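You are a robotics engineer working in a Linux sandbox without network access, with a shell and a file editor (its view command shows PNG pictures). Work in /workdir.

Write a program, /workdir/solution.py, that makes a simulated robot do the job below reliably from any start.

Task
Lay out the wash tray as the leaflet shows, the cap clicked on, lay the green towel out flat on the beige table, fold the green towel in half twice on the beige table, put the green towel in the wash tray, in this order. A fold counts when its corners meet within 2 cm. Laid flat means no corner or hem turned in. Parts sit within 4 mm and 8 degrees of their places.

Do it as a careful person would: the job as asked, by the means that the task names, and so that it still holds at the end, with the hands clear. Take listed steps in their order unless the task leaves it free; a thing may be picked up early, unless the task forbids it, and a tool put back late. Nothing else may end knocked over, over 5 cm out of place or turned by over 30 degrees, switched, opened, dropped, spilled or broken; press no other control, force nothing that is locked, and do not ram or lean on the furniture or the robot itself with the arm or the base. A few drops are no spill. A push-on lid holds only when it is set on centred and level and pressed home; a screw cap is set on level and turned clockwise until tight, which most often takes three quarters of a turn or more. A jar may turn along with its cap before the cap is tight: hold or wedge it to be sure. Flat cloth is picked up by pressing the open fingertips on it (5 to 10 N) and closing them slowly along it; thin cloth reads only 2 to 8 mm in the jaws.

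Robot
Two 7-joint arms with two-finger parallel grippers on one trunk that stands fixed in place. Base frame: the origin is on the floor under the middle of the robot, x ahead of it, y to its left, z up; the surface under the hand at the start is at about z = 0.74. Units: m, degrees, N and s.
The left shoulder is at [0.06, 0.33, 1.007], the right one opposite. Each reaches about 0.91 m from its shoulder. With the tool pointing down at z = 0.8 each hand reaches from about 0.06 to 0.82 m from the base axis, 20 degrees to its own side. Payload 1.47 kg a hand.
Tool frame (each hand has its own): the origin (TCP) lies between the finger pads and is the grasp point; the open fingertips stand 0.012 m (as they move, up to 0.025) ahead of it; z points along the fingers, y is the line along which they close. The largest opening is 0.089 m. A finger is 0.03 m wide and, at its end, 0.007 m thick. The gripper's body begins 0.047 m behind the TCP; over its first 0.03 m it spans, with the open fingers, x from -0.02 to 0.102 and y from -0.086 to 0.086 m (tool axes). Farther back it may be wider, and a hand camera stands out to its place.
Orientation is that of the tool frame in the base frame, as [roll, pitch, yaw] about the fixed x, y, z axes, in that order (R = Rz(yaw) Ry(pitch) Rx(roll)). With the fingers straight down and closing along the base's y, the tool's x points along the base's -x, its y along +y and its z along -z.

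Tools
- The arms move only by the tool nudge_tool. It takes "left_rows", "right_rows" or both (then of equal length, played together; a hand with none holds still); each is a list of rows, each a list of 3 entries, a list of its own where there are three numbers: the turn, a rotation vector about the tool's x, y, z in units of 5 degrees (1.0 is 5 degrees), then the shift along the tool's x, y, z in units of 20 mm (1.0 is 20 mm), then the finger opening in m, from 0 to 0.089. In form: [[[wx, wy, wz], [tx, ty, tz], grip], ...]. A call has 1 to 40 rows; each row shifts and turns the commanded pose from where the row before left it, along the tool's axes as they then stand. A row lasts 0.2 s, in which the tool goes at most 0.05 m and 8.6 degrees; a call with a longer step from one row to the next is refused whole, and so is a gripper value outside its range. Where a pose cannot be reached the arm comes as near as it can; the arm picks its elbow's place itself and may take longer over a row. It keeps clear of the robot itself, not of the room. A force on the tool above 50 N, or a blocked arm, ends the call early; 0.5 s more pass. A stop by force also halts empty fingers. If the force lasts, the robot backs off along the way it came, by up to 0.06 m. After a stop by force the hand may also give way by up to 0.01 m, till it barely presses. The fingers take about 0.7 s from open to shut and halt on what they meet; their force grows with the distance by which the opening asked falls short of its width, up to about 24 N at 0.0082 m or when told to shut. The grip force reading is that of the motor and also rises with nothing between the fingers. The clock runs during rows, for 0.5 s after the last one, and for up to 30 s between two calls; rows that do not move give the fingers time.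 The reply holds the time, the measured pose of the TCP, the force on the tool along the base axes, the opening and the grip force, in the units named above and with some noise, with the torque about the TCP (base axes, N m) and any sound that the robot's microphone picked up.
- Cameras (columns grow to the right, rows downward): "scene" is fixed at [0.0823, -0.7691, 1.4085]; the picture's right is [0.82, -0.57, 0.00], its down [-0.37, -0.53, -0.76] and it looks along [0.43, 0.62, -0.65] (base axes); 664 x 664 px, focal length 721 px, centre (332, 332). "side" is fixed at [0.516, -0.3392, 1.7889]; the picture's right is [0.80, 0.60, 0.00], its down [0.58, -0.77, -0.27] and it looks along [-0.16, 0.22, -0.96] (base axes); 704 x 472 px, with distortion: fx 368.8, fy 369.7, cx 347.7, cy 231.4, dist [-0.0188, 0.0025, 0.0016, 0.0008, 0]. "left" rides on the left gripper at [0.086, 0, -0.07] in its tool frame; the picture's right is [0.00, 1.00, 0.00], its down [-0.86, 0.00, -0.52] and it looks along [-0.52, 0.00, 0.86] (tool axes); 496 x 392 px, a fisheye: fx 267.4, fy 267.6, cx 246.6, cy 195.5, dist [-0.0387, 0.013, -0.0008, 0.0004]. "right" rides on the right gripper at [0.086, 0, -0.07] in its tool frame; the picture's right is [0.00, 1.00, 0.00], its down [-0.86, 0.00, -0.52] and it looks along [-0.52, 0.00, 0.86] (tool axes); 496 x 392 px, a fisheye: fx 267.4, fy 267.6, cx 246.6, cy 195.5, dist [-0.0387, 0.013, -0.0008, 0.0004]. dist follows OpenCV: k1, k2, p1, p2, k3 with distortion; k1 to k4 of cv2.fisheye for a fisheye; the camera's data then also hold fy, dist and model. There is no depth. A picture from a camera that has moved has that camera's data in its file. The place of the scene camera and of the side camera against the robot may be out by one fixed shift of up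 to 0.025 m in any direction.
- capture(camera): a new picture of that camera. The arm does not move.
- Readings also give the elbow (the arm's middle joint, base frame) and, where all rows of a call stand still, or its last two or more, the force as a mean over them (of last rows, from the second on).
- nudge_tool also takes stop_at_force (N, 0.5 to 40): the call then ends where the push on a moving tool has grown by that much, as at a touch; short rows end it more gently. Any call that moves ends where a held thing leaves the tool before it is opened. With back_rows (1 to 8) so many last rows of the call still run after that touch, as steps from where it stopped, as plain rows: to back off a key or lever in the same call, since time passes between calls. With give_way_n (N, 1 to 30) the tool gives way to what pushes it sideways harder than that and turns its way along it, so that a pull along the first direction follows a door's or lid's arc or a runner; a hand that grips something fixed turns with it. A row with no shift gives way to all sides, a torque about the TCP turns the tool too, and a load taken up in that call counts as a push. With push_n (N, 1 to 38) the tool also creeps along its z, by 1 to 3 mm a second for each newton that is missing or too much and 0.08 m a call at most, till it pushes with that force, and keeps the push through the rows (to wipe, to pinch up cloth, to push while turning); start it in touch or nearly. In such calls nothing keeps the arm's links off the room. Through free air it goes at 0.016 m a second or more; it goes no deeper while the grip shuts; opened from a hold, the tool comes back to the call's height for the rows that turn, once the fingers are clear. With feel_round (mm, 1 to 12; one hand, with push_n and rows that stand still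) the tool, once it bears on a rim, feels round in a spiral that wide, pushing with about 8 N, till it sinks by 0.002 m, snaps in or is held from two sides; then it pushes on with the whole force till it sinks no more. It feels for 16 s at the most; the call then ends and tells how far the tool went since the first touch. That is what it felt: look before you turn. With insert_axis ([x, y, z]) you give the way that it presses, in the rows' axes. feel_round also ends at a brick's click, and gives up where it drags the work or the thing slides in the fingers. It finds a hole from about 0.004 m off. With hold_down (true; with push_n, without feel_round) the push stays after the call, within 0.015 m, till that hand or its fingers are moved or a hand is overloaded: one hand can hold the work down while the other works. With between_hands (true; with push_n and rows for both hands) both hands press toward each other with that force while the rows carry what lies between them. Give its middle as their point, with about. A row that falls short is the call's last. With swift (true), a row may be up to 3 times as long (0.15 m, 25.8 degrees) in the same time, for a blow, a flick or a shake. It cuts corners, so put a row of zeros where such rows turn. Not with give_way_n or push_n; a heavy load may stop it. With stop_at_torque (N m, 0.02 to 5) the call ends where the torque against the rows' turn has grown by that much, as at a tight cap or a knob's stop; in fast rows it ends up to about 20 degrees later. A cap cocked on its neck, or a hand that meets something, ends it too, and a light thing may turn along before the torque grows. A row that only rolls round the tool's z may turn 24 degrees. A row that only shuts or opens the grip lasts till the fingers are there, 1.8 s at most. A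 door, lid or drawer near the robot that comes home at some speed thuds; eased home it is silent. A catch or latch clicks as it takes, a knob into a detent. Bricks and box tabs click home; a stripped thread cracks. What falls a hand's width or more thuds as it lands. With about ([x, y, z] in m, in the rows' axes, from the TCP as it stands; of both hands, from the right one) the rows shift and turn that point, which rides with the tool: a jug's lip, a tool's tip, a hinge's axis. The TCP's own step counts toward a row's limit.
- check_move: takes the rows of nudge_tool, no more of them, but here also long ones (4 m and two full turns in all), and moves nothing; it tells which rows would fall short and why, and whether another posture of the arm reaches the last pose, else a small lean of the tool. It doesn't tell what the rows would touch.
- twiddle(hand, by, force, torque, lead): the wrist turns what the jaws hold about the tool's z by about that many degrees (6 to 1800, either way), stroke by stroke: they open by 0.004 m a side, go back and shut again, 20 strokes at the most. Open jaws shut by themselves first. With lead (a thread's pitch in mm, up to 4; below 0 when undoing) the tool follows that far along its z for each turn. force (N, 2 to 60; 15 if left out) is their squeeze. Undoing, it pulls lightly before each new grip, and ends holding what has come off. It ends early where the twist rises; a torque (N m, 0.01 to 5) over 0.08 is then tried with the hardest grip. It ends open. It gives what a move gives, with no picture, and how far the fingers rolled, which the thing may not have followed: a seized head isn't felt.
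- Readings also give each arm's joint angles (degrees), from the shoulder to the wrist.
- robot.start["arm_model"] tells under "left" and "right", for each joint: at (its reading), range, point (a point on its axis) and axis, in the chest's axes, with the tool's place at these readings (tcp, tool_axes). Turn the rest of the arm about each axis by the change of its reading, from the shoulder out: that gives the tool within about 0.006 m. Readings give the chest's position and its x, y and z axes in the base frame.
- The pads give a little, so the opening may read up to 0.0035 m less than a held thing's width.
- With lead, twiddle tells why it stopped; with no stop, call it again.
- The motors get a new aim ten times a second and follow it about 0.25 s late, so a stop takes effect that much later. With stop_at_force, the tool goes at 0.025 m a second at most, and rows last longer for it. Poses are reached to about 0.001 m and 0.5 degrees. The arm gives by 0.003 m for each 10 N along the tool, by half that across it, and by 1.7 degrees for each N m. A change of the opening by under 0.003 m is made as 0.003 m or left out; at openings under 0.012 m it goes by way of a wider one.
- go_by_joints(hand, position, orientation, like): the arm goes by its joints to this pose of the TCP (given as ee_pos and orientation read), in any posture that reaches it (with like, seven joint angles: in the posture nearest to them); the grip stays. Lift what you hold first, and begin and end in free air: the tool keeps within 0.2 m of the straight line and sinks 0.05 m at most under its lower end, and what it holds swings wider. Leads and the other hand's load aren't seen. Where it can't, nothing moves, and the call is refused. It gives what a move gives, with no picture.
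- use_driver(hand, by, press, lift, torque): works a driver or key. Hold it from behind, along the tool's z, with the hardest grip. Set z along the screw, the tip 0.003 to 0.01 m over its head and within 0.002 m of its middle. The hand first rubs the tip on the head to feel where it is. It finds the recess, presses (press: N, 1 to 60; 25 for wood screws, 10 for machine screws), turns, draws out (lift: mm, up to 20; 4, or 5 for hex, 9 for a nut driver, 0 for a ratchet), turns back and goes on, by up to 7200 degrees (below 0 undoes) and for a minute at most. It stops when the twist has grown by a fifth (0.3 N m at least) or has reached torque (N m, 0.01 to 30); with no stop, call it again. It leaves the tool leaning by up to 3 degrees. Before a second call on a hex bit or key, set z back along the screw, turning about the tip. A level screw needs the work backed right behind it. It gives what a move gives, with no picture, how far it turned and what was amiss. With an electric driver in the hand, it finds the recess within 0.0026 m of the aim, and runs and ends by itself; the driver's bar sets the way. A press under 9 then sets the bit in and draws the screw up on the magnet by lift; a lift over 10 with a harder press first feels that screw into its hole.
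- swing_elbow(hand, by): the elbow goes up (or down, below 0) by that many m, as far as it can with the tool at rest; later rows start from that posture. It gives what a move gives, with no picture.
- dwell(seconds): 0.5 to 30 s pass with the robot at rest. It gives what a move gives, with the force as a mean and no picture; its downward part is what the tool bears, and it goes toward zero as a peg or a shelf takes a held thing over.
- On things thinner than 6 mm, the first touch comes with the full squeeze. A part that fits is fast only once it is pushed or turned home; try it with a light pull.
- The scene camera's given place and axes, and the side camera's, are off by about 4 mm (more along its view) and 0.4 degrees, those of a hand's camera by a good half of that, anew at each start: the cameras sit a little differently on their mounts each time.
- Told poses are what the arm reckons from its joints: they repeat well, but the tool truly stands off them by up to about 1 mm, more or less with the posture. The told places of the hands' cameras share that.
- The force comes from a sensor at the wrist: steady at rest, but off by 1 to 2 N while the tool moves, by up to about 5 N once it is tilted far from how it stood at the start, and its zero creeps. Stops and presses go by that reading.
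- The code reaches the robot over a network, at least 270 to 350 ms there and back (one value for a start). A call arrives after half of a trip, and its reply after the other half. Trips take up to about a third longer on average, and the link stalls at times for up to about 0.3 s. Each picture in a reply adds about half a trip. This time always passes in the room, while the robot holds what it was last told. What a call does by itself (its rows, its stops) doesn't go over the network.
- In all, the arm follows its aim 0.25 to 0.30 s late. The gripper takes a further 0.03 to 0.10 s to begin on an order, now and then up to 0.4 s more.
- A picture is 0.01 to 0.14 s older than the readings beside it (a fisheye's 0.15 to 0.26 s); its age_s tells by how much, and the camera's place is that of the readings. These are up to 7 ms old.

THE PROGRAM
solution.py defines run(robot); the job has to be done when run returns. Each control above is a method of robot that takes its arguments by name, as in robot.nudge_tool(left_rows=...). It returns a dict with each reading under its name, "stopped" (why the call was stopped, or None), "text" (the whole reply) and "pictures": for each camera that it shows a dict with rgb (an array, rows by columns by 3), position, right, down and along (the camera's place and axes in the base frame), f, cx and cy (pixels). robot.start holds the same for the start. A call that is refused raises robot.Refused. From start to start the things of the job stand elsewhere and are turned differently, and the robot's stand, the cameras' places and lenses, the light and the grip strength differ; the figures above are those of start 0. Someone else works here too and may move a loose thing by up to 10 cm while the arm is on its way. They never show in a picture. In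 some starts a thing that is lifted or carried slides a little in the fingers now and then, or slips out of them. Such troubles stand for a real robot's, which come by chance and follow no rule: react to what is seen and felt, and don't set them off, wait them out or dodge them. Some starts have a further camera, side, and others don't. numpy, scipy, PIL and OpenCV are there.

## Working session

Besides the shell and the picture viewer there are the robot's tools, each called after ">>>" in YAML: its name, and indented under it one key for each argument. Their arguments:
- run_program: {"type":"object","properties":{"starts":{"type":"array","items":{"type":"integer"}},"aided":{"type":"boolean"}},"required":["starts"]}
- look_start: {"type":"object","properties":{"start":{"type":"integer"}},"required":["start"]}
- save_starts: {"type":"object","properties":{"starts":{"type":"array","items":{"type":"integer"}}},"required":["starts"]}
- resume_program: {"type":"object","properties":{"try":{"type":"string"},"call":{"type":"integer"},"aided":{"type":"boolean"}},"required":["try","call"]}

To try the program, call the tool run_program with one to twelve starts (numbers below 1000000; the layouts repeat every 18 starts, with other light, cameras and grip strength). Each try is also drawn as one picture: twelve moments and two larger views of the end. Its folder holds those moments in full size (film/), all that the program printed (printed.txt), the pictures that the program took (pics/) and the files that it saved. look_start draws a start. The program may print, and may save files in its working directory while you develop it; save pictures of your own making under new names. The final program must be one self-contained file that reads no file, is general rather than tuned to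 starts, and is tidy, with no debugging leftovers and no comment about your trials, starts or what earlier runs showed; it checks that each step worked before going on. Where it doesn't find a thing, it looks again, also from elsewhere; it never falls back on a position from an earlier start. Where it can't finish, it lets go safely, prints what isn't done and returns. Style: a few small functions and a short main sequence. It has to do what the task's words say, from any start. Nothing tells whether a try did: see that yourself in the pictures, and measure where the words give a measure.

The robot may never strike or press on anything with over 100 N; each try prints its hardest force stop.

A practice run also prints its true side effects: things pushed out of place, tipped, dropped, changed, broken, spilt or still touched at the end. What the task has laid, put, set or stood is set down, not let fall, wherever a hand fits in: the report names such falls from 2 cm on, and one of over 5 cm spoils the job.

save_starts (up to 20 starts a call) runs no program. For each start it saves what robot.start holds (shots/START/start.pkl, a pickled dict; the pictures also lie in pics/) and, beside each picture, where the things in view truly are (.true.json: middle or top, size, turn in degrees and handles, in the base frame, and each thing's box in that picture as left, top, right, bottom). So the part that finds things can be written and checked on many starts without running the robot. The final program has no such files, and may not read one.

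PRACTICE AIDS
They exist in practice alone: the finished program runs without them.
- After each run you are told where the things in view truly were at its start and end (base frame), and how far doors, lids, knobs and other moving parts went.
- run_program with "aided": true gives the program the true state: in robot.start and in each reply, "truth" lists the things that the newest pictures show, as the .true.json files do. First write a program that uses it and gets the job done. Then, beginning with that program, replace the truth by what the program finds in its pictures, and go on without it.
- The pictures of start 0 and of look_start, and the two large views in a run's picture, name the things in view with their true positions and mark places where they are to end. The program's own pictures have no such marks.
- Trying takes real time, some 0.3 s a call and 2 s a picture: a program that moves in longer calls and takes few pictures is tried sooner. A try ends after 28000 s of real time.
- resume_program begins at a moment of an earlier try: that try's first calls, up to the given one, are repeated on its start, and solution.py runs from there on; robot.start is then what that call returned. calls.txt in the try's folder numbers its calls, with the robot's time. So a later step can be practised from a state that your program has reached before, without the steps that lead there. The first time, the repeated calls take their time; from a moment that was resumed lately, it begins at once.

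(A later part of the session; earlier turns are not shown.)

```bash
cd /workdir && for s in 0 2 3 4 12 17; do echo "=== $s"; grep -v '^  #\|TRUE' runs/017_start$s/log.txt | cut -c1-220; done
```

```text
=== 0
0 {'shake': 1, 'arc': ((0.03, 0.25), (0.17, 0.45), (0.35, 0.55), (0.5, 0.55), (0.65, 0.45), (0.8, 0.3), (0.92, 0.12), (1, 0))}
tray [ 0.3952 -0.3899  0.     -0.0198] [ 0.447   0.0544  0.5554 -0.8562 -0.8655 -3.03  ]
RESULT spread real 143 [[-52, 413], [-76, 313], [-118, 508], [46, 403]] z [3, 15, 3, 13] d01,12,23,30,02,13 [103, 199, 194, 99, 115, 151] 75 0.23
   SEEN area 0.25 crease 0.69 [([-165, 427], 108, 6), ([-84, 309], 77, 5), ([47, 407], 118, 8), ([41, 485], 126, 4), ([-130, 507], 112, 3)]
FLAT False
open_out left [-0.0835  0.3146] 77.27218982126355 (0, np.float64(-91.75261195013404))
pinch left 0.04 0.0073 11.7 0.03480000000000005
tail (array([-0.0732,  0.3681]), np.float64(105.78907530217249), np.float64(-88.31470050556305), 1)
RESULT spread real 332 [[3, 539], [67, 509], [10, 531], [-70, 448]] z [24, 5, 3, 23] d01,12,23,30,02,13 [73, 61, 117, 116, 23, 151] 51 0.29
   SEEN area 0.30 crease 0.45 [([-76, 349], 114, 6), ([154, 453], 88, 4), ([3, 547], 116, 3), ([-52, 533], 125, 4), ([-137, 413], 90, 3)]
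FLAT False
open_out left [0.1499 0.4553] 88.61739428923903 (0, np.float64(9.3211896586413))
pinch left 0.052 0.0073 6.8 0.03149999999999997
tail (array([0.0122, 0.2983]), np.float64(43.41713794066997), np.float64(-75.52037524673744), 1)
pinch right 0.04 0.0064 13.0 0.027800000000000047
span 0.37030024304609904
RESULT spread real 598 [[-118, 449], [40, 540], [-62, 374], [119, 179]] z [3, 3, 3, 4] d01,12,23,30,02,13 [182, 194, 266, 359, 93, 369] 36 0.55
   SEEN area 0.58 crease 0.18 [([120, 178], 47, 20), ([129, 580], 80, 7), ([33, 601], 111, 5), ([-120, 450], 90, 2)]
FLAT False
lay_by [array([0.1204, 0.1783]), array([0.129 , 0.5796])] [(np.float64(1.2266066467393841), np.float64(1.0), np.float64(88.77339335326062))]
pinch right 0.04 0.0031 4.9 0.02859999999999996
pinch left 0.046 0.0087 24.2 0.03380000000000005
span 0.4600004021737372
RESULT spread real 838 [[69, 521], [41, 535], [26, 496], [-73, 481]] z [3, 17, 3, 4] d01,12,23,30,02,13 [34, 44, 100, 147, 49, 126] 83 0.22
   SEEN area 0.24 crease 0.42 [([-80, 438], 103, 5), ([75, 364], 111, 7), ([134, 443], 144, 16), ([127, 498], 114, 8), ([36, 550], 118, 4), ([-25, 517], 157, 35), ([-77, 473], 94, 6)]
FLAT False
open_out left [-0.0731  0.4793] 94.67179189924144 (0, np.float64(145.35899792047118))
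pinch left 0.052 0.0039 23.6 0.03320000000000001
tail (array([0.0297, 0.2927]), np.float64(86.08860310392633), np.float64(-70.61209916266075), 1)
pinch right 0.052 0.0084 23.9 0.028800000000000048
span 0.3895012965318601
RESULT spread real 1129 [[-25, 326], [95, 170], [74, 368], [80, 607]] z [4, 3, 3, 4] d01,12,23,30,02,13 [196, 199, 239, 299, 107, 437] 25 0.43
   SEEN area 0.45 crease 0.09 [([-40, 334], 122, 4), ([120, 156], 47, 16), ([71, 610], 53, 10)]
FLAT False
open_out left [-0.0354  0.332 ] 122.82652770920484 (0, np.float64(-169.6671934484149))
pinch left 0.052 0.0104 22.9 0.03410000000000002
tail (array([-0.0308,  0.4348]), np.float64(52.44236982807172), np.float64(-122.94874786744069), -1)
RESULT spread real 1307 [[34, 515], [-85, 508], [38, 445], [-12, 423]] z [41, 7, 27, 3] d01,12,23,30,02,13 [123, 139, 59, 109, 71, 112] 78 0.2
   SEEN area 0.21 crease 0.40 [([49, 374], 97, 10), ([128, 427], 77, 12), ([115, 491], 142, 10), ([31, 528], 116, 7), ([-85, 507], 78, 9)]
FLAT False
open_out left [0.1277 0.427 ] 77.31113920586662 (0, np.float64(143.88825720869607))
pinch left 0.04 0.0081 13.8 0.040000000000000036
tail (array([-0.0206,  0.3971]), np.float64(91.32010060957329), np.float64(-109.28340632111987), 1)
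RESULT spread real 1513 [[-27, 395], [-114, 451], [-15, 433], [-3, 569]] z [3, 4, 20, 3] d01,12,23,30,02,13 [103, 101, 137, 175, 43, 162] 56 0.27
   SEEN area 0.29 crease 0.22 [([72, 349], 84, 5), ([83, 560], 97, 3), ([0, 568], 155, 20), ([-60, 539], 106, 1), ([-116, 460], 35, 34)]
FLAT False
open_out left [-0.116   0.4605] 35.191597276461934 (0, np.float64(-177.34728137387899))
pinch left 0.04 0.0112 23.3 0.025499999999999967
tail (array([-0.1244,  0.261 ]), np.float64(113.02862281071769), np.float64(-120.59736071404147), -1)
pinch right 0.052 0.0073 12.9 0.03270000000000006
span 0.40780545606943513
RESULT spread real 1796 [[180, 472], [-70, 587], [87, 243], [52, 182]] z [5, 5, 4, 5] d01,12,23,30,02,13 [275, 378, 70, 316, 247, 422] 41 0.62
   SEEN area 0.65 crease 0.18 [([-53, 159], 83, 9), ([51, 182], 128, 16), ([83, 239], 152, 8), ([182, 472], 89, 4), ([-72, 585], 66, 11)]
Traceback (most recent call last):
  File "solution.py", line 999, in run
    o = t.spread()
  File "solution.py", line 841, in spread
    if self.flat(outline):
       ~~~~~~~~~^^^^^^^^^
  File "solution.py", line 995, in enough
    if time.time() - _T0 > 1550 and b.robot.truth['green towel']['lies_open'] < 0.9: raise Failed('time')
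                                                                                     ^^^^^^^^^^^^^^^^^^^^
<run_path>.Failed: time

=== 2
2 {'tilt4': 8, 'lay': 0.13}
tray [ 0.3957 -0.3896  0.      0.067 ] [ 2.0353 -0.5879  0.6117 -1.8671  2.8193  1.0962]
RESULT spread real 126 [[8, 413], [-40, 316], [-48, 510], [113, 386]] z [3, 11, 3, 4] d01,12,23,30,02,13 [108, 194, 203, 108, 112, 168] 76 0.24
   SEEN area 0.26 crease 0.86 [([-109, 422], 128, 18), ([-39, 317], 70, 1), ([119, 388], 86, 4), ([106, 494], 108, 4), ([36, 502], 147, 23), ([-47, 511], 116, 2), ([-110, 472], 119, 4)]
FLAT False
open_out left [-0.0383  0.3184] 70.87776163074103 (0, np.float64(-93.90994231641689))
pinch left 0.04 0.0093 15.4 0.030000000000000027
tail (array([-0.0591,  0.2765]), np.float64(90.62680423696841), np.float64(-97.88040502618688), 1)
pinch right 0.052 0.0043 22.1 0.029100000000000015
span 0.416001742784811
RESULT spread real 390 [[-15, 517], [171, 580], [-92, 329], [88, 154]] z [3, 3, 3, 24] d01,12,23,30,02,13 [196, 363, 251, 377, 203, 434] 36 0.53
   SEEN area 0.55 crease 0.21 [([97, 148], 48, 4), ([172, 580], 79, 12), ([108, 587], 148, 15), ([-16, 518], 90, 2), ([-93, 328], 93, 3)]
FLAT False
lay_by [array([0.0948, 0.1445]), array([-0.0134,  0.5175])] [(np.float64(76.88431269194193), np.float64(-1.0), np.float64(106.19020765493369))]
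pinch right 0.04 0.0041 4.0 0.049000000000000044
pinch left 0.046 0.0043 21.8 0.029299999999999993
span 0.3635061209938561
RESULT spread real 515 [[-101, 580], [171, 603], [126, 213], [-76, 189]] z [3, 3, 3, 9] d01,12,23,30,02,13 [272, 392, 203, 391, 431, 482] 23 0.93
   SEEN area 0.98 crease 0.11 [([-78, 189], 89, 3), ([165, 203], 92, 5), ([174, 608], 86, 5), ([-101, 586], 93, 4)]
FLAT False
lay_by [array([-0.0749,  0.1877]), array([-0.0994,  0.5814])] [(np.float64(3.5594153592457474), np.float64(-1.0), np.float64(93.55941535924576))]
pinch right 0.046 0.0055 15.6 0.028000000000000025
pinch left 0.046 0.0043 21.8 0.02870000000000006
span 0.36080055432329927
RESULT spread real 724 [[-101, 573], [171, 580], [173, 182], [-103, 181]] z [3, 3, 3, 3] d01,12,23,30,02,13 [272, 398, 276, 392, 477, 484] 9 1.0
   SEEN area 1.05 crease 0.05 [([-103, 178], 88, 4), ([176, 183], 92, 2), ([175, 583], 90, 4), ([-98, 575], 87, 8)]
FLAT True
fold {'right': (0, np.float64(-88.66282283055956)), 'left': (np.float64(23.332645849822434), np.float64(91.33717716944044))}
pinch right 0.046 0.0064 12.5 0.02859999999999996
pinch left 0.046 0.0049 22.0 0.028000000000000025
   PINCHED [[-92, 575, 3], [133, 574, 2], [136, 183, 7], [-98, 180, 3]] top 25 {'l': [134, 553, 28], 'r': [135, 203, 29]}
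   ARC [[-93, 574, 3], [98, 573, 53], [100, 182, 60], [-98, 180, 3]] top 76 {'l': [98, 552, 79], 'r': [99, 202, 81]}
   ARC [[-93, 574, 3], [37, 571, 88], [34, 181, 96], [-98, 180, 3]] top 112 {'l': [36, 550, 114], 'r': [33, 201, 117]}
   ARC [[-93, 574, 3], [-23, 568, 46], [-27, 180, 53], [-98, 180, 3]] top 70 {'l': [-23, 548, 73], 'r': [-28, 200, 75]}
   ARC [[-100, 572, 3], [-61, 568, 13], [-66, 179, 16], [-106, 181, 3]] top 37 {'l': [-62, 547, 39], 'r': [-68, 199, 38]}
   OPEN [[-101, 572, 3], [-99, 565, 23], [-102, 180, 13], [-107, 181, 3]] top 23 {'l': [-76, 547, 37], 'r': [-80, 198, 38]}
   OPEN [[-101, 572, 3], [-99, 565, 22], [-101, 180, 10], [-107, 181, 3]] top 22 {'l': [-91, 547, 38], 'r': [-96, 198, 38]}
   OPEN [[-101, 572, 3], [-101, 565, 18], [-101, 180, 10], [-107, 181, 3]] top 19 {'l': [-91, 547, 88], 'r': [-96, 198, 88]}
RESULT fold1 real 887 [[-101, 572], [-101, 565], [-101, 180], [-107, 181]] z [3, 18, 10, 3] d01,12,23,30,02,13 [16, 385, 9, 391, 392, 384] 19 0.51
   SEEN area 0.54 crease 0.14 [([-108, 174], 87, 6), ([31, 178], 85, 7), ([32, 579], 83, 7), ([-107, 576], 86, 4)]
fold {'left': (np.float64(63.19479179345491), np.float64(-180.16724521944678))}
pinch left 0.052000000000000005 0.0116 21.8 0.02980000000000005
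   PINCHED [[-100, 571, 3], [-101, 564, 19], [-89, 200, 38], [-90, 193, 18]] top 38 {'l': [-45, 216, 30]}
   ARC [[-100, 571, 3], [-101, 564, 19], [-98, 271, 116], [-96, 262, 108]] top 118 {'l': [-45, 276, 117]}
   ARC [[-100, 571, 3], [-101, 564, 19], [-98, 379, 177], [-93, 368, 170]] top 179 {'l': [-44, 384, 178]}
   ARC [[-100, 571, 3], [-101, 564, 19], [-94, 474, 112], [-88, 462, 101]] top 112 {'l': [-43, 482, 109]}
   ARC [[-101, 587, 3], [-102, 580, 15], [-94, 545, 55], [-90, 532, 45]] top 55 {'l': [-43, 548, 50]}
   OPEN [[-101, 587, 3], [-103, 580, 11], [-98, 590, 30], [-102, 581, 28]] top 43 {'l': [-44, 561, 50]}
   OPEN [[-101, 587, 3], [-103, 580, 11], [-98, 591, 29], [-102, 582, 26]] top 43 {'l': [-44, 577, 51]}
   OPEN [[-101, 587, 3], [-103, 581, 9], [-98, 596, 18], [-102, 582, 24]] top 42 {'l': [-43, 576, 101]}
RESULT fold2 real 1006 [[-101, 587], [-103, 581], [-98, 596], [-102, 582]] z [3, 9, 18, 24] d01,12,23,30,02,13 [8, 18, 15, 21, 17, 15] 42 0.27
   SEEN area 0.29 crease 0.24 [([-113, 391], 88, 6), ([31, 398], 98, 3), ([37, 599], 94, 6), ([-108, 607], 92, 6)]
stow (0, np.float64(-181.39046238867277))
pinch right 0.064 0.0145 17.7 0.03539999999999999
   PINCHED [[-99, 589, 3], [-102, 583, 9], [-97, 597, 18], [-101, 583, 24]] top 45 {'r': [-38, 446, 35]}
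   HANGS [[-115, 227, 4], [-120, 203, 9], [-118, 213, 14], [-122, 200, 20]] top 107 {'r': [-52, 80, 97]}
   LANDED [[-114, 136, 21], [-119, 109, 16], [-116, 118, 23], [-121, 101, 30]] top 54 {'r': [-48, -30, 43]}
RESULT stowed real 1128 [[-113, 136], [-118, 108], [-115, 116], [-121, 100]] z [19, 15, 23, 30] d01,12,23,30,02,13 [28, 11, 18, 38, 20, 17] 49 0.25
=== 3
3 {'shake': 1, 'tilt4': 15, 'gap4': -0.01, 'arc': ((0.03, 0.3), (0.17, 0.68), (0.35, 0.9), (0.5, 0.97), (0.65, 0.8), (0.8, 0.5), (0.92, 0.22), (1, 0))}
tray [ 0.3955 -0.3899  0.      0.0401] [ 2.3519 -1.1008 -0.2395 -0.9995  0.5158 -1.5434]
RESULT spread real 145 [[-37, 411], [-80, 320], [-35, 545], [72, 389]] z [3, 9, 6, 3] d01,12,23,30,02,13 [100, 229, 189, 111, 134, 167] 65 0.25
   SEEN area 0.27 crease 0.57 [([-139, 469], 86, 6), ([-106, 375], 141, 15), ([-84, 321], 63, 11), ([40, 370], 169, 67), ([78, 397], 124, 19), ([56, 487], 119, 5), ([-23, 542], 85, 9)]
FLAT False
open_out left [-0.084   0.3206] 63.81428200536506 (0, np.float64(-105.80071248759248))
pinch left 0.04 0.0088 15.1 0.030100000000000016
tail (array([-0.1319,  0.3304]), np.float64(93.81108624177804), np.float64(-152.6101173072259), 1)
RESULT spread real 347 [[47, 517], [84, 488], [-56, 495], [-114, 325]] z [28, 16, 3, 3] d01,12,23,30,02,13 [48, 140, 179, 251, 108, 256] 69 0.3
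   SEEN area 0.31 crease 0.36 [([-137, 318], 90, 6), ([-90, 304], 103, 9), ([118, 425], 89, 6), ([90, 487], 142, 12), ([44, 524], 163, 11), ([-39, 539], 134, 24), ([-128, 459], 126, 2)]
FLAT False
open_out left [0.1118 0.4277] 89.99501419695045 (0, np.float64(-21.464799599270027))
pinch left 0.052 0.0088 28.0 0.031100000000000017
tail (array([-0.1256,  0.3146]), np.float64(115.61061764089915), np.float64(-122.34324069739901), -1)
pinch right 0.052 0.0077 13.0 0.031100000000000017
span 0.331603935441062
RESULT spread real 645 [[163, 411], [-80, 514], [74, 372], [-31, 159]] z [4, 3, 3, 5] d01,12,23,30,02,13 [263, 209, 237, 318, 97, 358] 29 0.48
   SEEN area 0.50 crease 0.17 [([-77, 205], 127, 2), ([-30, 155], 87, 6), ([166, 414], 86, 3), ([-48, 574], 60, 15), ([-78, 518], 144, 12)]
FLAT False
open_out left [0.1619 0.4136] 86.27582751264565 (0, np.float64(0.5573978980902256))
pinch left 0.052 0.0053 28.5 0.029100000000000015
tail (array([-0.1388,  0.2396]), np.float64(86.83340088576942), np.float64(-133.41670044288472), 1)
pinch right 0.052 0.0049 27.6 0.02870000000000006
span 0.4574000983821495
RESULT spread real 915 [[122, 606], [-107, 466], [102, 148], [-104, 303]] z [16, 3, 13, 6] d01,12,23,30,02,13 [268, 380, 257, 378, 458, 163] 40 0.52
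   SEEN area 0.53 crease 0.36 [([-105, 304], 92, 3), ([103, 147], 42, 8), ([127, 611], 37, 11), ([-107, 468], 92, 3)]
FLAT False
lay_by [array([0.1035, 0.1466]), array([-0.1037,  0.4686])] [(np.float64(102.76959693642112), np.float64(-1.0), np.float64(122.75304298095865))]
pinch right 0.04 0.0 22.6 0.052100000000000035
pinch right 0.052 0.0077 11.6 0.025000000000000022
pinch left 0.046 0.0063 9.2 0.02839999999999998
span 0.34350263463327324
span shaken
RESULT spread real 1145 [[170, 578], [-107, 564], [-81, 179], [81, 248]] z [3, 3, 13, 3] d01,12,23,30,02,13 [277, 386, 176, 341, 471, 367] 28 0.85
   SEEN area 0.89 crease 0.15 [([-83, 176], 37, 12), ([74, 194], 125, 4), ([171, 581], 89, 3), ([-108, 568], 89, 4)]
FLAT False
lay_by [array([-0.0826,  0.1763]), array([-0.1054,  0.5651])] [(np.float64(3.3577457192841393), np.float64(-1.0), np.float64(93.35774571928414))]
pinch right 0.04 0.0038 27.6 0.02510000000000001
pinch left 0.046 0.0049 27.6 0.028200000000000003
span 0.35770515791640467
span shaken
RESULT spread real 1302 [[170, 586], [-104, 569], [-98, 191], [142, 211]] z [3, 3, 17, 3] d01,12,23,30,02,13 [274, 378, 241, 376, 477, 434] 20 0.97
   SEEN area 1.01 crease 0.12 [([-101, 185], 63, 8), ([143, 186], 118, 1), ([172, 587], 93, 1), ([-103, 576], 93, 4)]
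FLAT False
fold {'right': (0, np.float64(-88.64480712588035)), 'left': (30.0, np.float64(91.35519287411965))}
pinch right 0.046 0.0003 0.0 0.030299999999999994
pinch right 0.06 0.0119 28.2 0.029200000000000004
pinch left 0.046 0.0046 27.8 0.02859999999999996
   PINCHED [[143, 572, 2], [-94, 575, 3], [-104, 189, 6], [87, 210, 1]] top 21 {'l': [130, 546, 29], 'r': [89, 205, 30]}
   ARC [[107, 571, 54], [-94, 575, 3], [-106, 189, 6], [65, 196, 29]] top 81 {'l': [94, 545, 92], 'r': [63, 204, 73]}
   ARC [[45, 568, 89], [-94, 575, 3], [-106, 189, 6], [23, 196, 55]] top 114 {'l': [31, 542, 126], 'r': [18, 205, 99]}
   ARC [[-14, 566, 48], [-94, 575, 3], [-107, 190, 6], [-13, 194, 31]] top 73 {'l': [-28, 539, 85], 'r': [-24, 204, 71]}
   ARC [[-49, 565, 11], [-95, 574, 3], [-112, 191, 5], [-33, 194, 10]] top 31 {'l': [-67, 538, 39], 'r': [-51, 204, 38]}
   OPEN [[-38, 565, 13], [-84, 575, 3], [-104, 189, 6], [-25, 194, 13]] top 25 {'l': [-79, 538, 37], 'r': [-63, 203, 38]}
   OPEN [[-68, 565, 12], [-115, 574, 3], [-135, 194, 5], [-56, 194, 11]] top 26 {'l': [-95, 538, 39], 'r': [-79, 204, 38]}
   OPEN [[-76, 565, 29], [-114, 574, 3], [-135, 195, 5], [-54, 192, 17]] top 29 {'l': [-95, 537, 88], 'r': [-80, 203, 88]}
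< truncated lines 182-200 >
... top 67 {'r': [-45, -29, 49]}
RESULT stowed real 1737 [[-81, 133], [-102, 141], [-82, 1], [-30, 148]] z [39, 15, 15, 37] d01,12,23,30,02,13 [32, 141, 157, 53, 134, 75] 51 0.28
=== 4
4 {'lift': 0.012, 'arc': ((0.03, 0.25), (0.17, 0.45), (0.35, 0.55), (0.5, 0.55), (0.65, 0.45), (0.8, 0.3), (0.92, 0.12), (1, 0))}
tray [ 0.496  -0.4401  0.      0.0263] [-0.0004 -0.6007  1.8192 -1.42   -2.9386 -5.79  ]
RESULT spread real 179 [[-48, 393], [-113, 306], [-68, 476], [68, 357]] z [3, 11, 3, 9] d01,12,23,30,02,13 [108, 176, 180, 121, 85, 188] 63 0.27
   SEEN area 0.29 crease 0.46 [([-112, 308], 72, 0), ([3, 355], 172, 194), ([69, 360], 52, 17), ([62, 459], 116, 2), ([-26, 520], 136, 3), ([-157, 467], 95, 1)]
FLAT False
open_out left [0.0693 0.3603] 52.497902555104076 (0, np.float64(124.61082278372831))
pinch left 0.04 0.0 21.0 0.02970000000000006
pinch left 0.052 0.0037 25.8 0.027800000000000047
tail (array([-0.169 ,  0.2381]), np.float64(95.04265742276695), np.float64(-105.48394189279672), 1)
pinch right 0.052 0.0044 25.7 0.028900000000000037
span 0.45910217816952253
RESULT spread real 429 [[-158, 282], [61, 151], [-98, 481], [43, 611]] z [3, 19, 3, 9] d01,12,23,30,02,13 [255, 366, 191, 385, 207, 460] 32 0.54
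   SEEN area 0.56 crease 0.22 [([-158, 282], 91, 2), ([65, 145], 35, 15), ([48, 611], 39, 24), ([-123, 497], 106, 3)]
FLAT False
lay_by [array([0.0651, 0.1446]), array([-0.1208,  0.4947])] [(np.float64(102.02579344196003), np.float64(-1.0), np.float64(117.9680712211416))]
pinch right 0.04 0.0041 25.1 0.030299999999999994
pinch left 0.046 0.0099 25.5 0.02870000000000006
span 0.3757016635576691
RESULT spread real 587 [[132, 206], [-138, 173], [-122, 558], [86, 602]] z [7, 6, 3, 3] d01,12,23,30,02,13 [272, 385, 212, 398, 434, 483] 22 0.92
   SEEN area 0.96 crease 0.10 [([-140, 170], 83, 4), ([134, 205], 87, 3), ([87, 604], 91, 4), ([-154, 576], 82, 6)]
FLAT False
lay_by [array([0.1334, 0.2085]), array([0.0872, 0.5999])] [(np.float64(51.72636626075558), np.float64(1.0), np.float64(96.72636626075557))]
pinch right 0.046 0.0061 14.1 0.028200000000000003
pinch left 0.046 0.0044 25.6 0.028299999999999992
span 0.33640118905854066
RESULT spread real 796 [[118, 196], [-153, 186], [-156, 583], [118, 585]] z [10, 3, 3, 3] d01,12,23,30,02,13 [271, 397, 274, 389, 474, 482] 10 0.99
   SEEN area 1.04 crease 0.05 [([-152, 185], 90, 2), ([120, 198], 96, 2), ([119, 591], 84, 6), ([-157, 584], 97, 1)]
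FLAT True
fold {'right': (0, np.float64(-87.82628253110107)), 'left': (30.0, np.float64(92.17371746889893))}
pinch right 0.046 0.0068 17.4 0.03059999999999996
pinch left 0.046 0.0065 11.7 0.02839999999999998
   PINCHED [[82, 193, 11], [-151, 185, 3], [-157, 582, 3], [119, 584, 3]] top 23 {'l': [78, 551, 28], 'r': [81, 216, 32]}
   ARC [[82, 193, 11], [-151, 185, 3], [-157, 582, 3], [119, 584, 3]] top 23 {'l': [42, 549, 70], 'r': [45, 215, 70]}
   ARC [[82, 193, 11], [-151, 185, 3], [-157, 582, 3], [119, 584, 3]] top 23 {'l': [-22, 548, 86], 'r': [-19, 211, 86]}
   ARC [[82, 193, 11], [-151, 185, 3], [-157, 582, 3], [119, 584, 3]] top 23 {'l': [-81, 546, 66], 'r': [-78, 208, 65]}
   ARC [[82, 193, 11], [-151, 185, 3], [-157, 582, 3], [119, 584, 3]] top 23 {'l': [-120, 545, 38], 'r': [-117, 207, 38]}
   OPEN [[82, 193, 11], [-151, 185, 3], [-157, 582, 3], [119, 584, 3]] top 23 {'l': [-133, 545, 38], 'r': [-130, 206, 37]}
   OPEN [[82, 193, 11], [-151, 185, 3], [-157, 582, 3], [119, 584, 3]] top 23 {'l': [-148, 544, 38], 'r': [-147, 206, 38]}
   OPEN [[82, 193, 11], [-151, 185, 3], [-157, 582, 3], [119, 584, 3]] top 23 {'l': [-149, 544, 88], 'r': [-146, 206, 89]}
RESULT fold1 real 970 [[-155, 185], [-164, 190], [-154, 583], [-158, 575]] z [12, 3, 3, 21] d01,12,23,30,02,13 [13, 393, 20, 390, 398, 385] 25 0.53
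   SEEN area 0.54 crease 0.11 [([-157, 182], 87, 7), ([-24, 180], 88, 5), ([-27, 594], 78, 8), ([-164, 585], 90, 2)]
fold {'left': (np.float64(29.97244666890378), np.float64(-179.28256973724896))}
pinch left 0.052000000000000005 0.0065 20.1 0.031299999999999994
   PINCHED [[-143, 194, 17], [-141, 191, 4], [-155, 577, 3], [-158, 569, 21]] top 30 {'l': [-97, 220, 31]}
   ARC [[-143, 194, 17], [-141, 191, 4], [-155, 577, 3], [-158, 569, 21]] top 30 {'l': [-98, 283, 101]}
   ARC [[-143, 194, 17], [-141, 191, 4], [-155, 577, 3], [-158, 569, 21]] top 30 {'l': [-100, 392, 131]}
   ARC [[-143, 194, 17], [-141, 191, 4], [-155, 577, 3], [-158, 569, 21]] top 30 {'l': [-100, 493, 97]}
   ARC [[-143, 194, 17], [-141, 191, 4], [-155, 577, 3], [-158, 569, 21]] top 30 {'l': [-101, 561, 52]}
   OPEN [[-143, 194, 17], [-141, 191, 4], [-155, 577, 3], [-158, 569, 21]] top 30 {'l': [-101, 574, 50]}
   OPEN [[-143, 194, 17], [-141, 191, 4], [-155, 577, 3], [-158, 569, 21]] top 30 {'l': [-102, 589, 51]}
   OPEN [[-143, 194, 17], [-141, 191, 4], [-155, 577, 3], [-158, 569, 21]] top 30 {'l': [-102, 589, 101]}
RESULT fold2 real 1087 [[-160, 601], [-161, 576], [-157, 592], [-163, 587]] z [23, 28, 3, 9] d01,12,23,30,02,13 [25, 29, 9, 20, 22, 22] 45 0.26
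   SEEN area 0.30 crease 0.22 [([-169, 393], 85, 6), ([-20, 410], 96, 2), ([-27, 606], 98, 7), ([-167, 615], 94, 2)]
stow (0, np.float64(-179.16800287817637))
pinch right 0.064 0.0136 19.0 0.03590000000000004
   PINCHED [[-160, 601, 23], [-161, 576, 28], [-157, 592, 3], [-163, 587, 9]] top 45 {'r': [-93, 452, 36]}
   HANGS [[-127, 211, 14], [-129, 191, 31], [-122, 209, 3], [-128, 197, 8]] top 115 {'r': [-52, 80, 98]}
   LANDED [[-124, 119, 26], [-128, 96, 29], [-120, 127, 9], [-125, 108, 15]] top 60 {'r': [-48, -29, 45]}
RESULT stowed real 1205 [[-124, 116], [-128, 93], [-120, 124], [-125, 106]] z [26, 29, 9, 15] d01,12,23,30,02,13 [23, 37, 19, 14, 19, 19] 50 0.26
=== 12
12 {'carry': 0.13, 'gap4': 0.008, 'lift': 0.006, 'arc': ((0.03, 0.3), (0.17, 0.68), (0.35, 0.9), (0.5, 0.97), (0.65, 0.8), (0.8, 0.5), (0.92, 0.22), (1, 0))}
tray [ 0.4454 -0.2912  0.      0.0059] [ 3.1328  3.4956 -0.2053  2.5088  2.8969 -4.382 ]
RESULT spread real 151 [[-20, 380], [-81, 295], [-60, 506], [85, 346]] z [3, 14, 3, 7] d01,12,23,30,02,13 [105, 212, 215, 110, 132, 173] 73 0.25
   SEEN area 0.26 crease 0.65 [([-127, 418], 120, 13), ([-85, 292], 70, 5), ([87, 348], 122, 12), ([94, 429], 89, 8), ([-64, 502], 113, 2)]
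FLAT False
open_out left [-0.0829  0.2977] 70.6716221004431 (0, np.float64(-110.74630525740163))
pinch left 0.04 0.0096 27.6 0.03390000000000004
tail (array([-0.2004,  0.307 ]), np.float64(91.21835395702551), np.float64(-114.49060318514522), 1)
pinch right 0.052 0.0091 28.2 0.03200000000000003
span 0.3748030149291758
RESULT spread real 426 [[-68, 516], [113, 589], [-108, 290], [46, 199]] z [3, 11, 3, 8] d01,12,23,30,02,13 [195, 371, 178, 336, 229, 395] 42 0.52
   SEEN area 0.55 crease 0.22 [([70, 160], 48, 14), ([118, 591], 53, 17), ([-68, 516], 89, 2), ([-109, 289], 90, 4)]
FLAT False
lay_by [array([0.0704, 0.1602]), array([-0.0655,  0.5149])] [(np.float64(20.953287444342834), np.float64(-1.0), np.float64(110.95328744434283))]
pinch right 0.04 0.0065 11.6 0.02429999999999999
pinch left 0.046 0.0075 9.0 0.030299999999999994
span 0.3659068324040971
RESULT spread real 663 [[-145, 580], [127, 551], [7, 218], [-181, 195]] z [3, 3, 3, 3] d01,12,23,30,02,13 [273, 353, 189, 386, 392, 470] 26 0.93
   SEEN area 0.97 crease 0.17 [([-180, 194], 105, 2), ([11, 164], 114, 4), ([127, 549], 96, 0), ([-141, 582], 77, 8)]
FLAT False
lay_by [array([-0.1793,  0.196 ]), array([-0.1413,  0.5819])] [(np.float64(5.625817967465821), np.float64(-1.0), np.float64(84.37418203253416))]
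pinch right 0.046 0.0047 28.0 0.02859999999999996
pinch left 0.046 0.0044 27.8 0.03090000000000004
span 0.3496028890040813
RESULT spread real 832 [[-166, 570], [107, 585], [126, 193], [-144, 183]] z [3, 3, 3, 3] d01,12,23,30,02,13 [273, 392, 270, 387, 476, 473] 9 1.0
   SEEN area 1.04 crease 0.07 [([-143, 180], 87, 7), ([128, 191], 96, 3), ([109, 584], 94, 3), ([-169, 573], 89, 5)]
FLAT True
fold {'right': (0, np.float64(-87.65838802200211)), 'left': (15.0, np.float64(92.34161197799789))}
pinch right 0.046 0.0044 28.6 0.028000000000000025
pinch left 0.046 0.0065 3.8 0.03149999999999997
   PINCHED [[-161, 573, 3], [81, 574, 2], [86, 191, 4], [-140, 182, 3]] top 19 {'l': [71, 552, 31], 'r': [86, 209, 28]}
   ARC [[-161, 573, 3], [39, 574, 56], [53, 190, 67], [-143, 183, 3]] top 82 {'l': [34, 551, 94], 'r': [51, 208, 92]}
   ARC [[-161, 572, 3], [-27, 572, 92], [-10, 187, 101], [-143, 183, 3]] top 116 {'l': [-32, 548, 130], 'r': [-12, 205, 126]}
   ARC [[-161, 573, 3], [-88, 568, 48], [-68, 184, 58], [-143, 183, 3]] top 73 {'l': [-93, 545, 86], 'r': [-70, 203, 83]}
   ARC [[-167, 572, 3], [-120, 566, 10], [-106, 183, 15], [-144, 182, 3]] top 30 {'l': [-133, 544, 39], 'r': [-109, 202, 40]}
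   OPEN [[-159, 574, 3], [-116, 570, 12], [-141, 181, 27], [-144, 183, 3]] top 27 {'l': [-145, 544, 38], 'r': [-121, 199, 37]}
   OPEN [[-188, 568, 4], [-149, 568, 10], [-141, 181, 22], [-142, 183, 3]] top 26 {'l': [-162, 542, 38], 'r': [-135, 200, 38]}
   OPEN [[-187, 568, 3], [-189, 567, 16], [-144, 180, 16], [-142, 183, 3]] top 20 {'l': [-161, 543, 88], 'r': [-137, 200, 88]}
RESULT fold1 real 1000 [[-187, 568], [-189, 567], [-144, 180], [-142, 183]] z [3, 16, 16, 3] d01,12,23,30,02,13 [13, 389, 13, 387, 390, 387] 20 0.51
   SEEN area 0.55 crease 0.20 [([-149, 173], 90, 3), ([-7, 179], 86, 5), ([-53, 594], 87, 5), ([-199, 572], 82, 2)]
fold {'left': (np.float64(60.766790581069486), np.float64(-173.16560657532358))}
pinch left 0.052000000000000005 0.0109 25.6 0.033299999999999996
   PINCHED [[-185, 566, 3], [-188, 565, 16], [-138, 196, 35], [-132, 189, 3]] top 35 {'l': [-89, 216, 33]}
   ARC [[-185, 566, 3], [-188, 565, 16], [-151, 261, 137], [-137, 246, 116]] top 141 {'l': [-96, 277, 142]}
   ARC [[-185, 566, 3], [-188, 565, 16], [-165, 371, 195], [-150, 355, 177]] top 204 {'l': [-109, 386, 202]}
   ARC [[-185, 566, 3], [-188, 565, 16], [-176, 471, 126], [-162, 456, 106]] top 131 {'l': [-121, 486, 130]}
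   ARC [[-185, 568, 3], [-189, 568, 10], [-185, 539, 48], [-172, 523, 28]] top 53 {'l': [-129, 553, 52]}
   OPEN [[-185, 570, 3], [-189, 569, 9], [-192, 585, 23], [-190, 574, 32]] top 42 {'l': [-131, 565, 51]}
   OPEN [[-185, 569, 3], [-189, 569, 9], [-193, 585, 23], [-190, 574, 32]] top 41 {'l': [-133, 581, 51]}
   OPEN [[-185, 570, 3], [-189, 569, 9], [-193, 586, 12], [-190, 575, 29]] top 38 {'l': [-132, 582, 101]}
RESULT fold2 real 1144 [[-185, 570], [-189, 569], [-193, 586], [-190, 575]] z [3, 9, 12, 29] d01,12,23,30,02,13 [7, 17, 20, 26, 20, 20] 38 0.27
   SEEN area 0.30 crease 0.24 [([-176, 383], 87, 5), ([-28, 404], 93, 3), ([-66, 622], 94, 3), ([-201, 576], 96, 8)]
stow (0, np.float64(-171.2118249188617))
pinch right 0.07200000000000001 0.0172 20.0 0.03490000000000004
   PINCHED [[-185, 571, 3], [-188, 571, 9], [-193, 588, 12], [-190, 577, 28]] top 50 {'r': [-109, 451, 35]}
   HANGS [[-114, 166, 9], [-117, 169, 15], [-119, 183, 6], [-118, 186, 26]] top 145 {'r': [-51, 80, 127]}
   LANDED [[-112, 96, 9], [-114, 97, 15], [-115, 118, 19], [-112, 106, 34]] top 61 {'r': [-48, -29, 44]}
RESULT stowed real 1244 [[-112, 93], [-114, 95], [-115, 116], [-112, 105]] z [9, 15, 19, 34] d01,12,23,30,02,13 [6, 21, 18, 27, 25, 21] 45 0.27
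=== 17
17 {'shake': 1, 'lay': 0.13, 'lift': 0.012, 'gap4': -0.01}
tray [ 0.3951 -0.2913  0.      0.1975] [ 0.0179  2.8085 -4.0615  6.8795  3.265   1.2007]
RESULT spread real 187 [[-72, 398], [-141, 327], [-53, 515], [40, 342]] z [3, 11, 3, 4] d01,12,23,30,02,13 [99, 207, 196, 125, 118, 181] 74 0.26
   SEEN area 0.28 crease 0.63 [([-150, 329], 72, 12), ([44, 340], 88, 4), ([59, 432], 118, 5), ([-58, 514], 104, 4), ([-163, 479], 79, 7)]
FLAT False
open_out left [-0.1502  0.3288] 72.02514529077624 (0, np.float64(-121.30064920246687))
pinch left 0.04 0.0077 26.7 0.030100000000000016
tail (array([-0.0376,  0.3186]), np.float64(89.26725800445898), np.float64(-107.78489178090814), 1)
RESULT spread real 360 [[-10, 432], [98, 486], [-85, 507], [-52, 318]] z [27, 3, 3, 4] d01,12,23,30,02,13 [123, 184, 191, 123, 108, 225] 59 0.3
   SEEN area 0.31 crease 0.35 [([-53, 314], 89, 5), ([126, 391], 99, 1), ([105, 480], 108, 5), ([-4, 542], 124, 8)]
FLAT False
open_out left [-0.0538  0.3187] 89.74742604465065 (0, np.float64(-107.62342400107573))
pinch left 0.052 0.0036 28.1 0.02859999999999996
tail (array([-0.0454,  0.2083]), np.float64(88.77292660527173), np.float64(-77.52099564288135), 1)
pinch right 0.052 0.0041 27.7 0.028299999999999992
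span 0.45880031604173943
RESULT spread real 612 [[-106, 294], [103, 152], [-116, 459], [94, 613]] z [3, 16, 9, 11] d01,12,23,30,02,13 [253, 377, 260, 376, 165, 461] 27 0.55
   SEEN area 0.58 crease 0.13 [([-106, 293], 92, 2), ([108, 147], 37, 11), ([94, 617], 45, 20), ([-118, 458], 91, 5)]
FLAT False
lay_by [array([0.1076, 0.1467]), array([-0.1134,  0.4617])] [(np.float64(105.91278298359296), np.float64(-1.0), np.float64(125.05041862254137))]
pinch right 0.04 0.0031 28.3 0.027800000000000047
pinch left 0.046 0.0053 19.7 0.028000000000000025
span 0.36030399664727564
span shaken
RESULT spread real 811 [[187, 193], [-84, 188], [-102, 574], [170, 591]] z [3, 3, 5, 3] d01,12,23,30,02,13 [271, 386, 272, 398, 478, 476] 7 0.98
   SEEN area 1.03 crease 0.06 [([-85, 182], 80, 5), ([190, 189], 88, 3), ([172, 592], 92, 2), ([-105, 579], 84, 5)]
FLAT True
fold {'right': (0, np.float64(-87.8970543763617)), 'left': (30.0, np.float64(92.1029456236383))}
pinch right 0.046 0.0048 27.7 0.02739999999999998
pinch left 0.046 0.0043 16.5 0.030100000000000016
   PINCHED [[150, 194, 7], [-83, 186, 3], [-94, 578, 5], [153, 582, 4]] top 22 {'l': [134, 550, 30], 'r': [149, 208, 28]}
   ARC [[115, 193, 59], [-83, 186, 3], [-95, 577, 5], [115, 584, 48]] top 74 {'l': [97, 548, 79], 'r': [113, 207, 80]}
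   ARC [[50, 192, 95], [-83, 186, 3], [-96, 577, 5], [51, 581, 86]] top 110 {'l': [32, 545, 117], 'r': [48, 206, 116]}
   ARC [[-9, 191, 52], [-83, 186, 3], [-96, 577, 5], [-10, 578, 42]] top 66 {'l': [-28, 542, 74], 'r': [-11, 205, 73]}
   ARC [[-49, 189, 17], [-89, 186, 3], [-106, 578, 5], [-51, 576, 15]] top 31 {'l': [-69, 540, 38], 'r': [-51, 203, 38]}
   OPEN [[-79, 189, 23], [-89, 187, 3], [-93, 580, 5], [-40, 577, 21]] top 37 {'l': [-81, 540, 37], 'r': [-63, 203, 38]}
   OPEN [[-80, 189, 17], [-85, 186, 3], [-126, 576, 4], [-73, 576, 21]] top 39 {'l': [-97, 539, 38], 'r': [-80, 203, 38]}
   OPEN [[-79, 190, 19], [-85, 186, 3], [-127, 575, 3], [-144, 563, 3]] top 20 {'l': [-97, 539, 88], 'r': [-79, 202, 88]}
RESULT fold1 real 963 [[-79, 190], [-85, 186], [-127, 575], [-144, 563]] z [19, 3, 3, 3] d01,12,23,30,02,13 [17, 391, 20, 378, 388, 381] 20 0.51
   SEEN area 0.53 crease 0.15 [([-86, 182], 85, 5), ([54, 193], 89, 3), ([-10, 597], 78, 7), ([-146, 569], 90, 5)]
Traceback (most recent call last):
  File "solution.py", line 1004, in run
    K = o.corners(SHORT / 2, LONG); ends = {h: 0.55 * K[h][0].place + 0.45 * K[h][1].place for h in SIDE}
                                                      ~^^^
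TypeError: 'NoneType' object is not subscriptable
```

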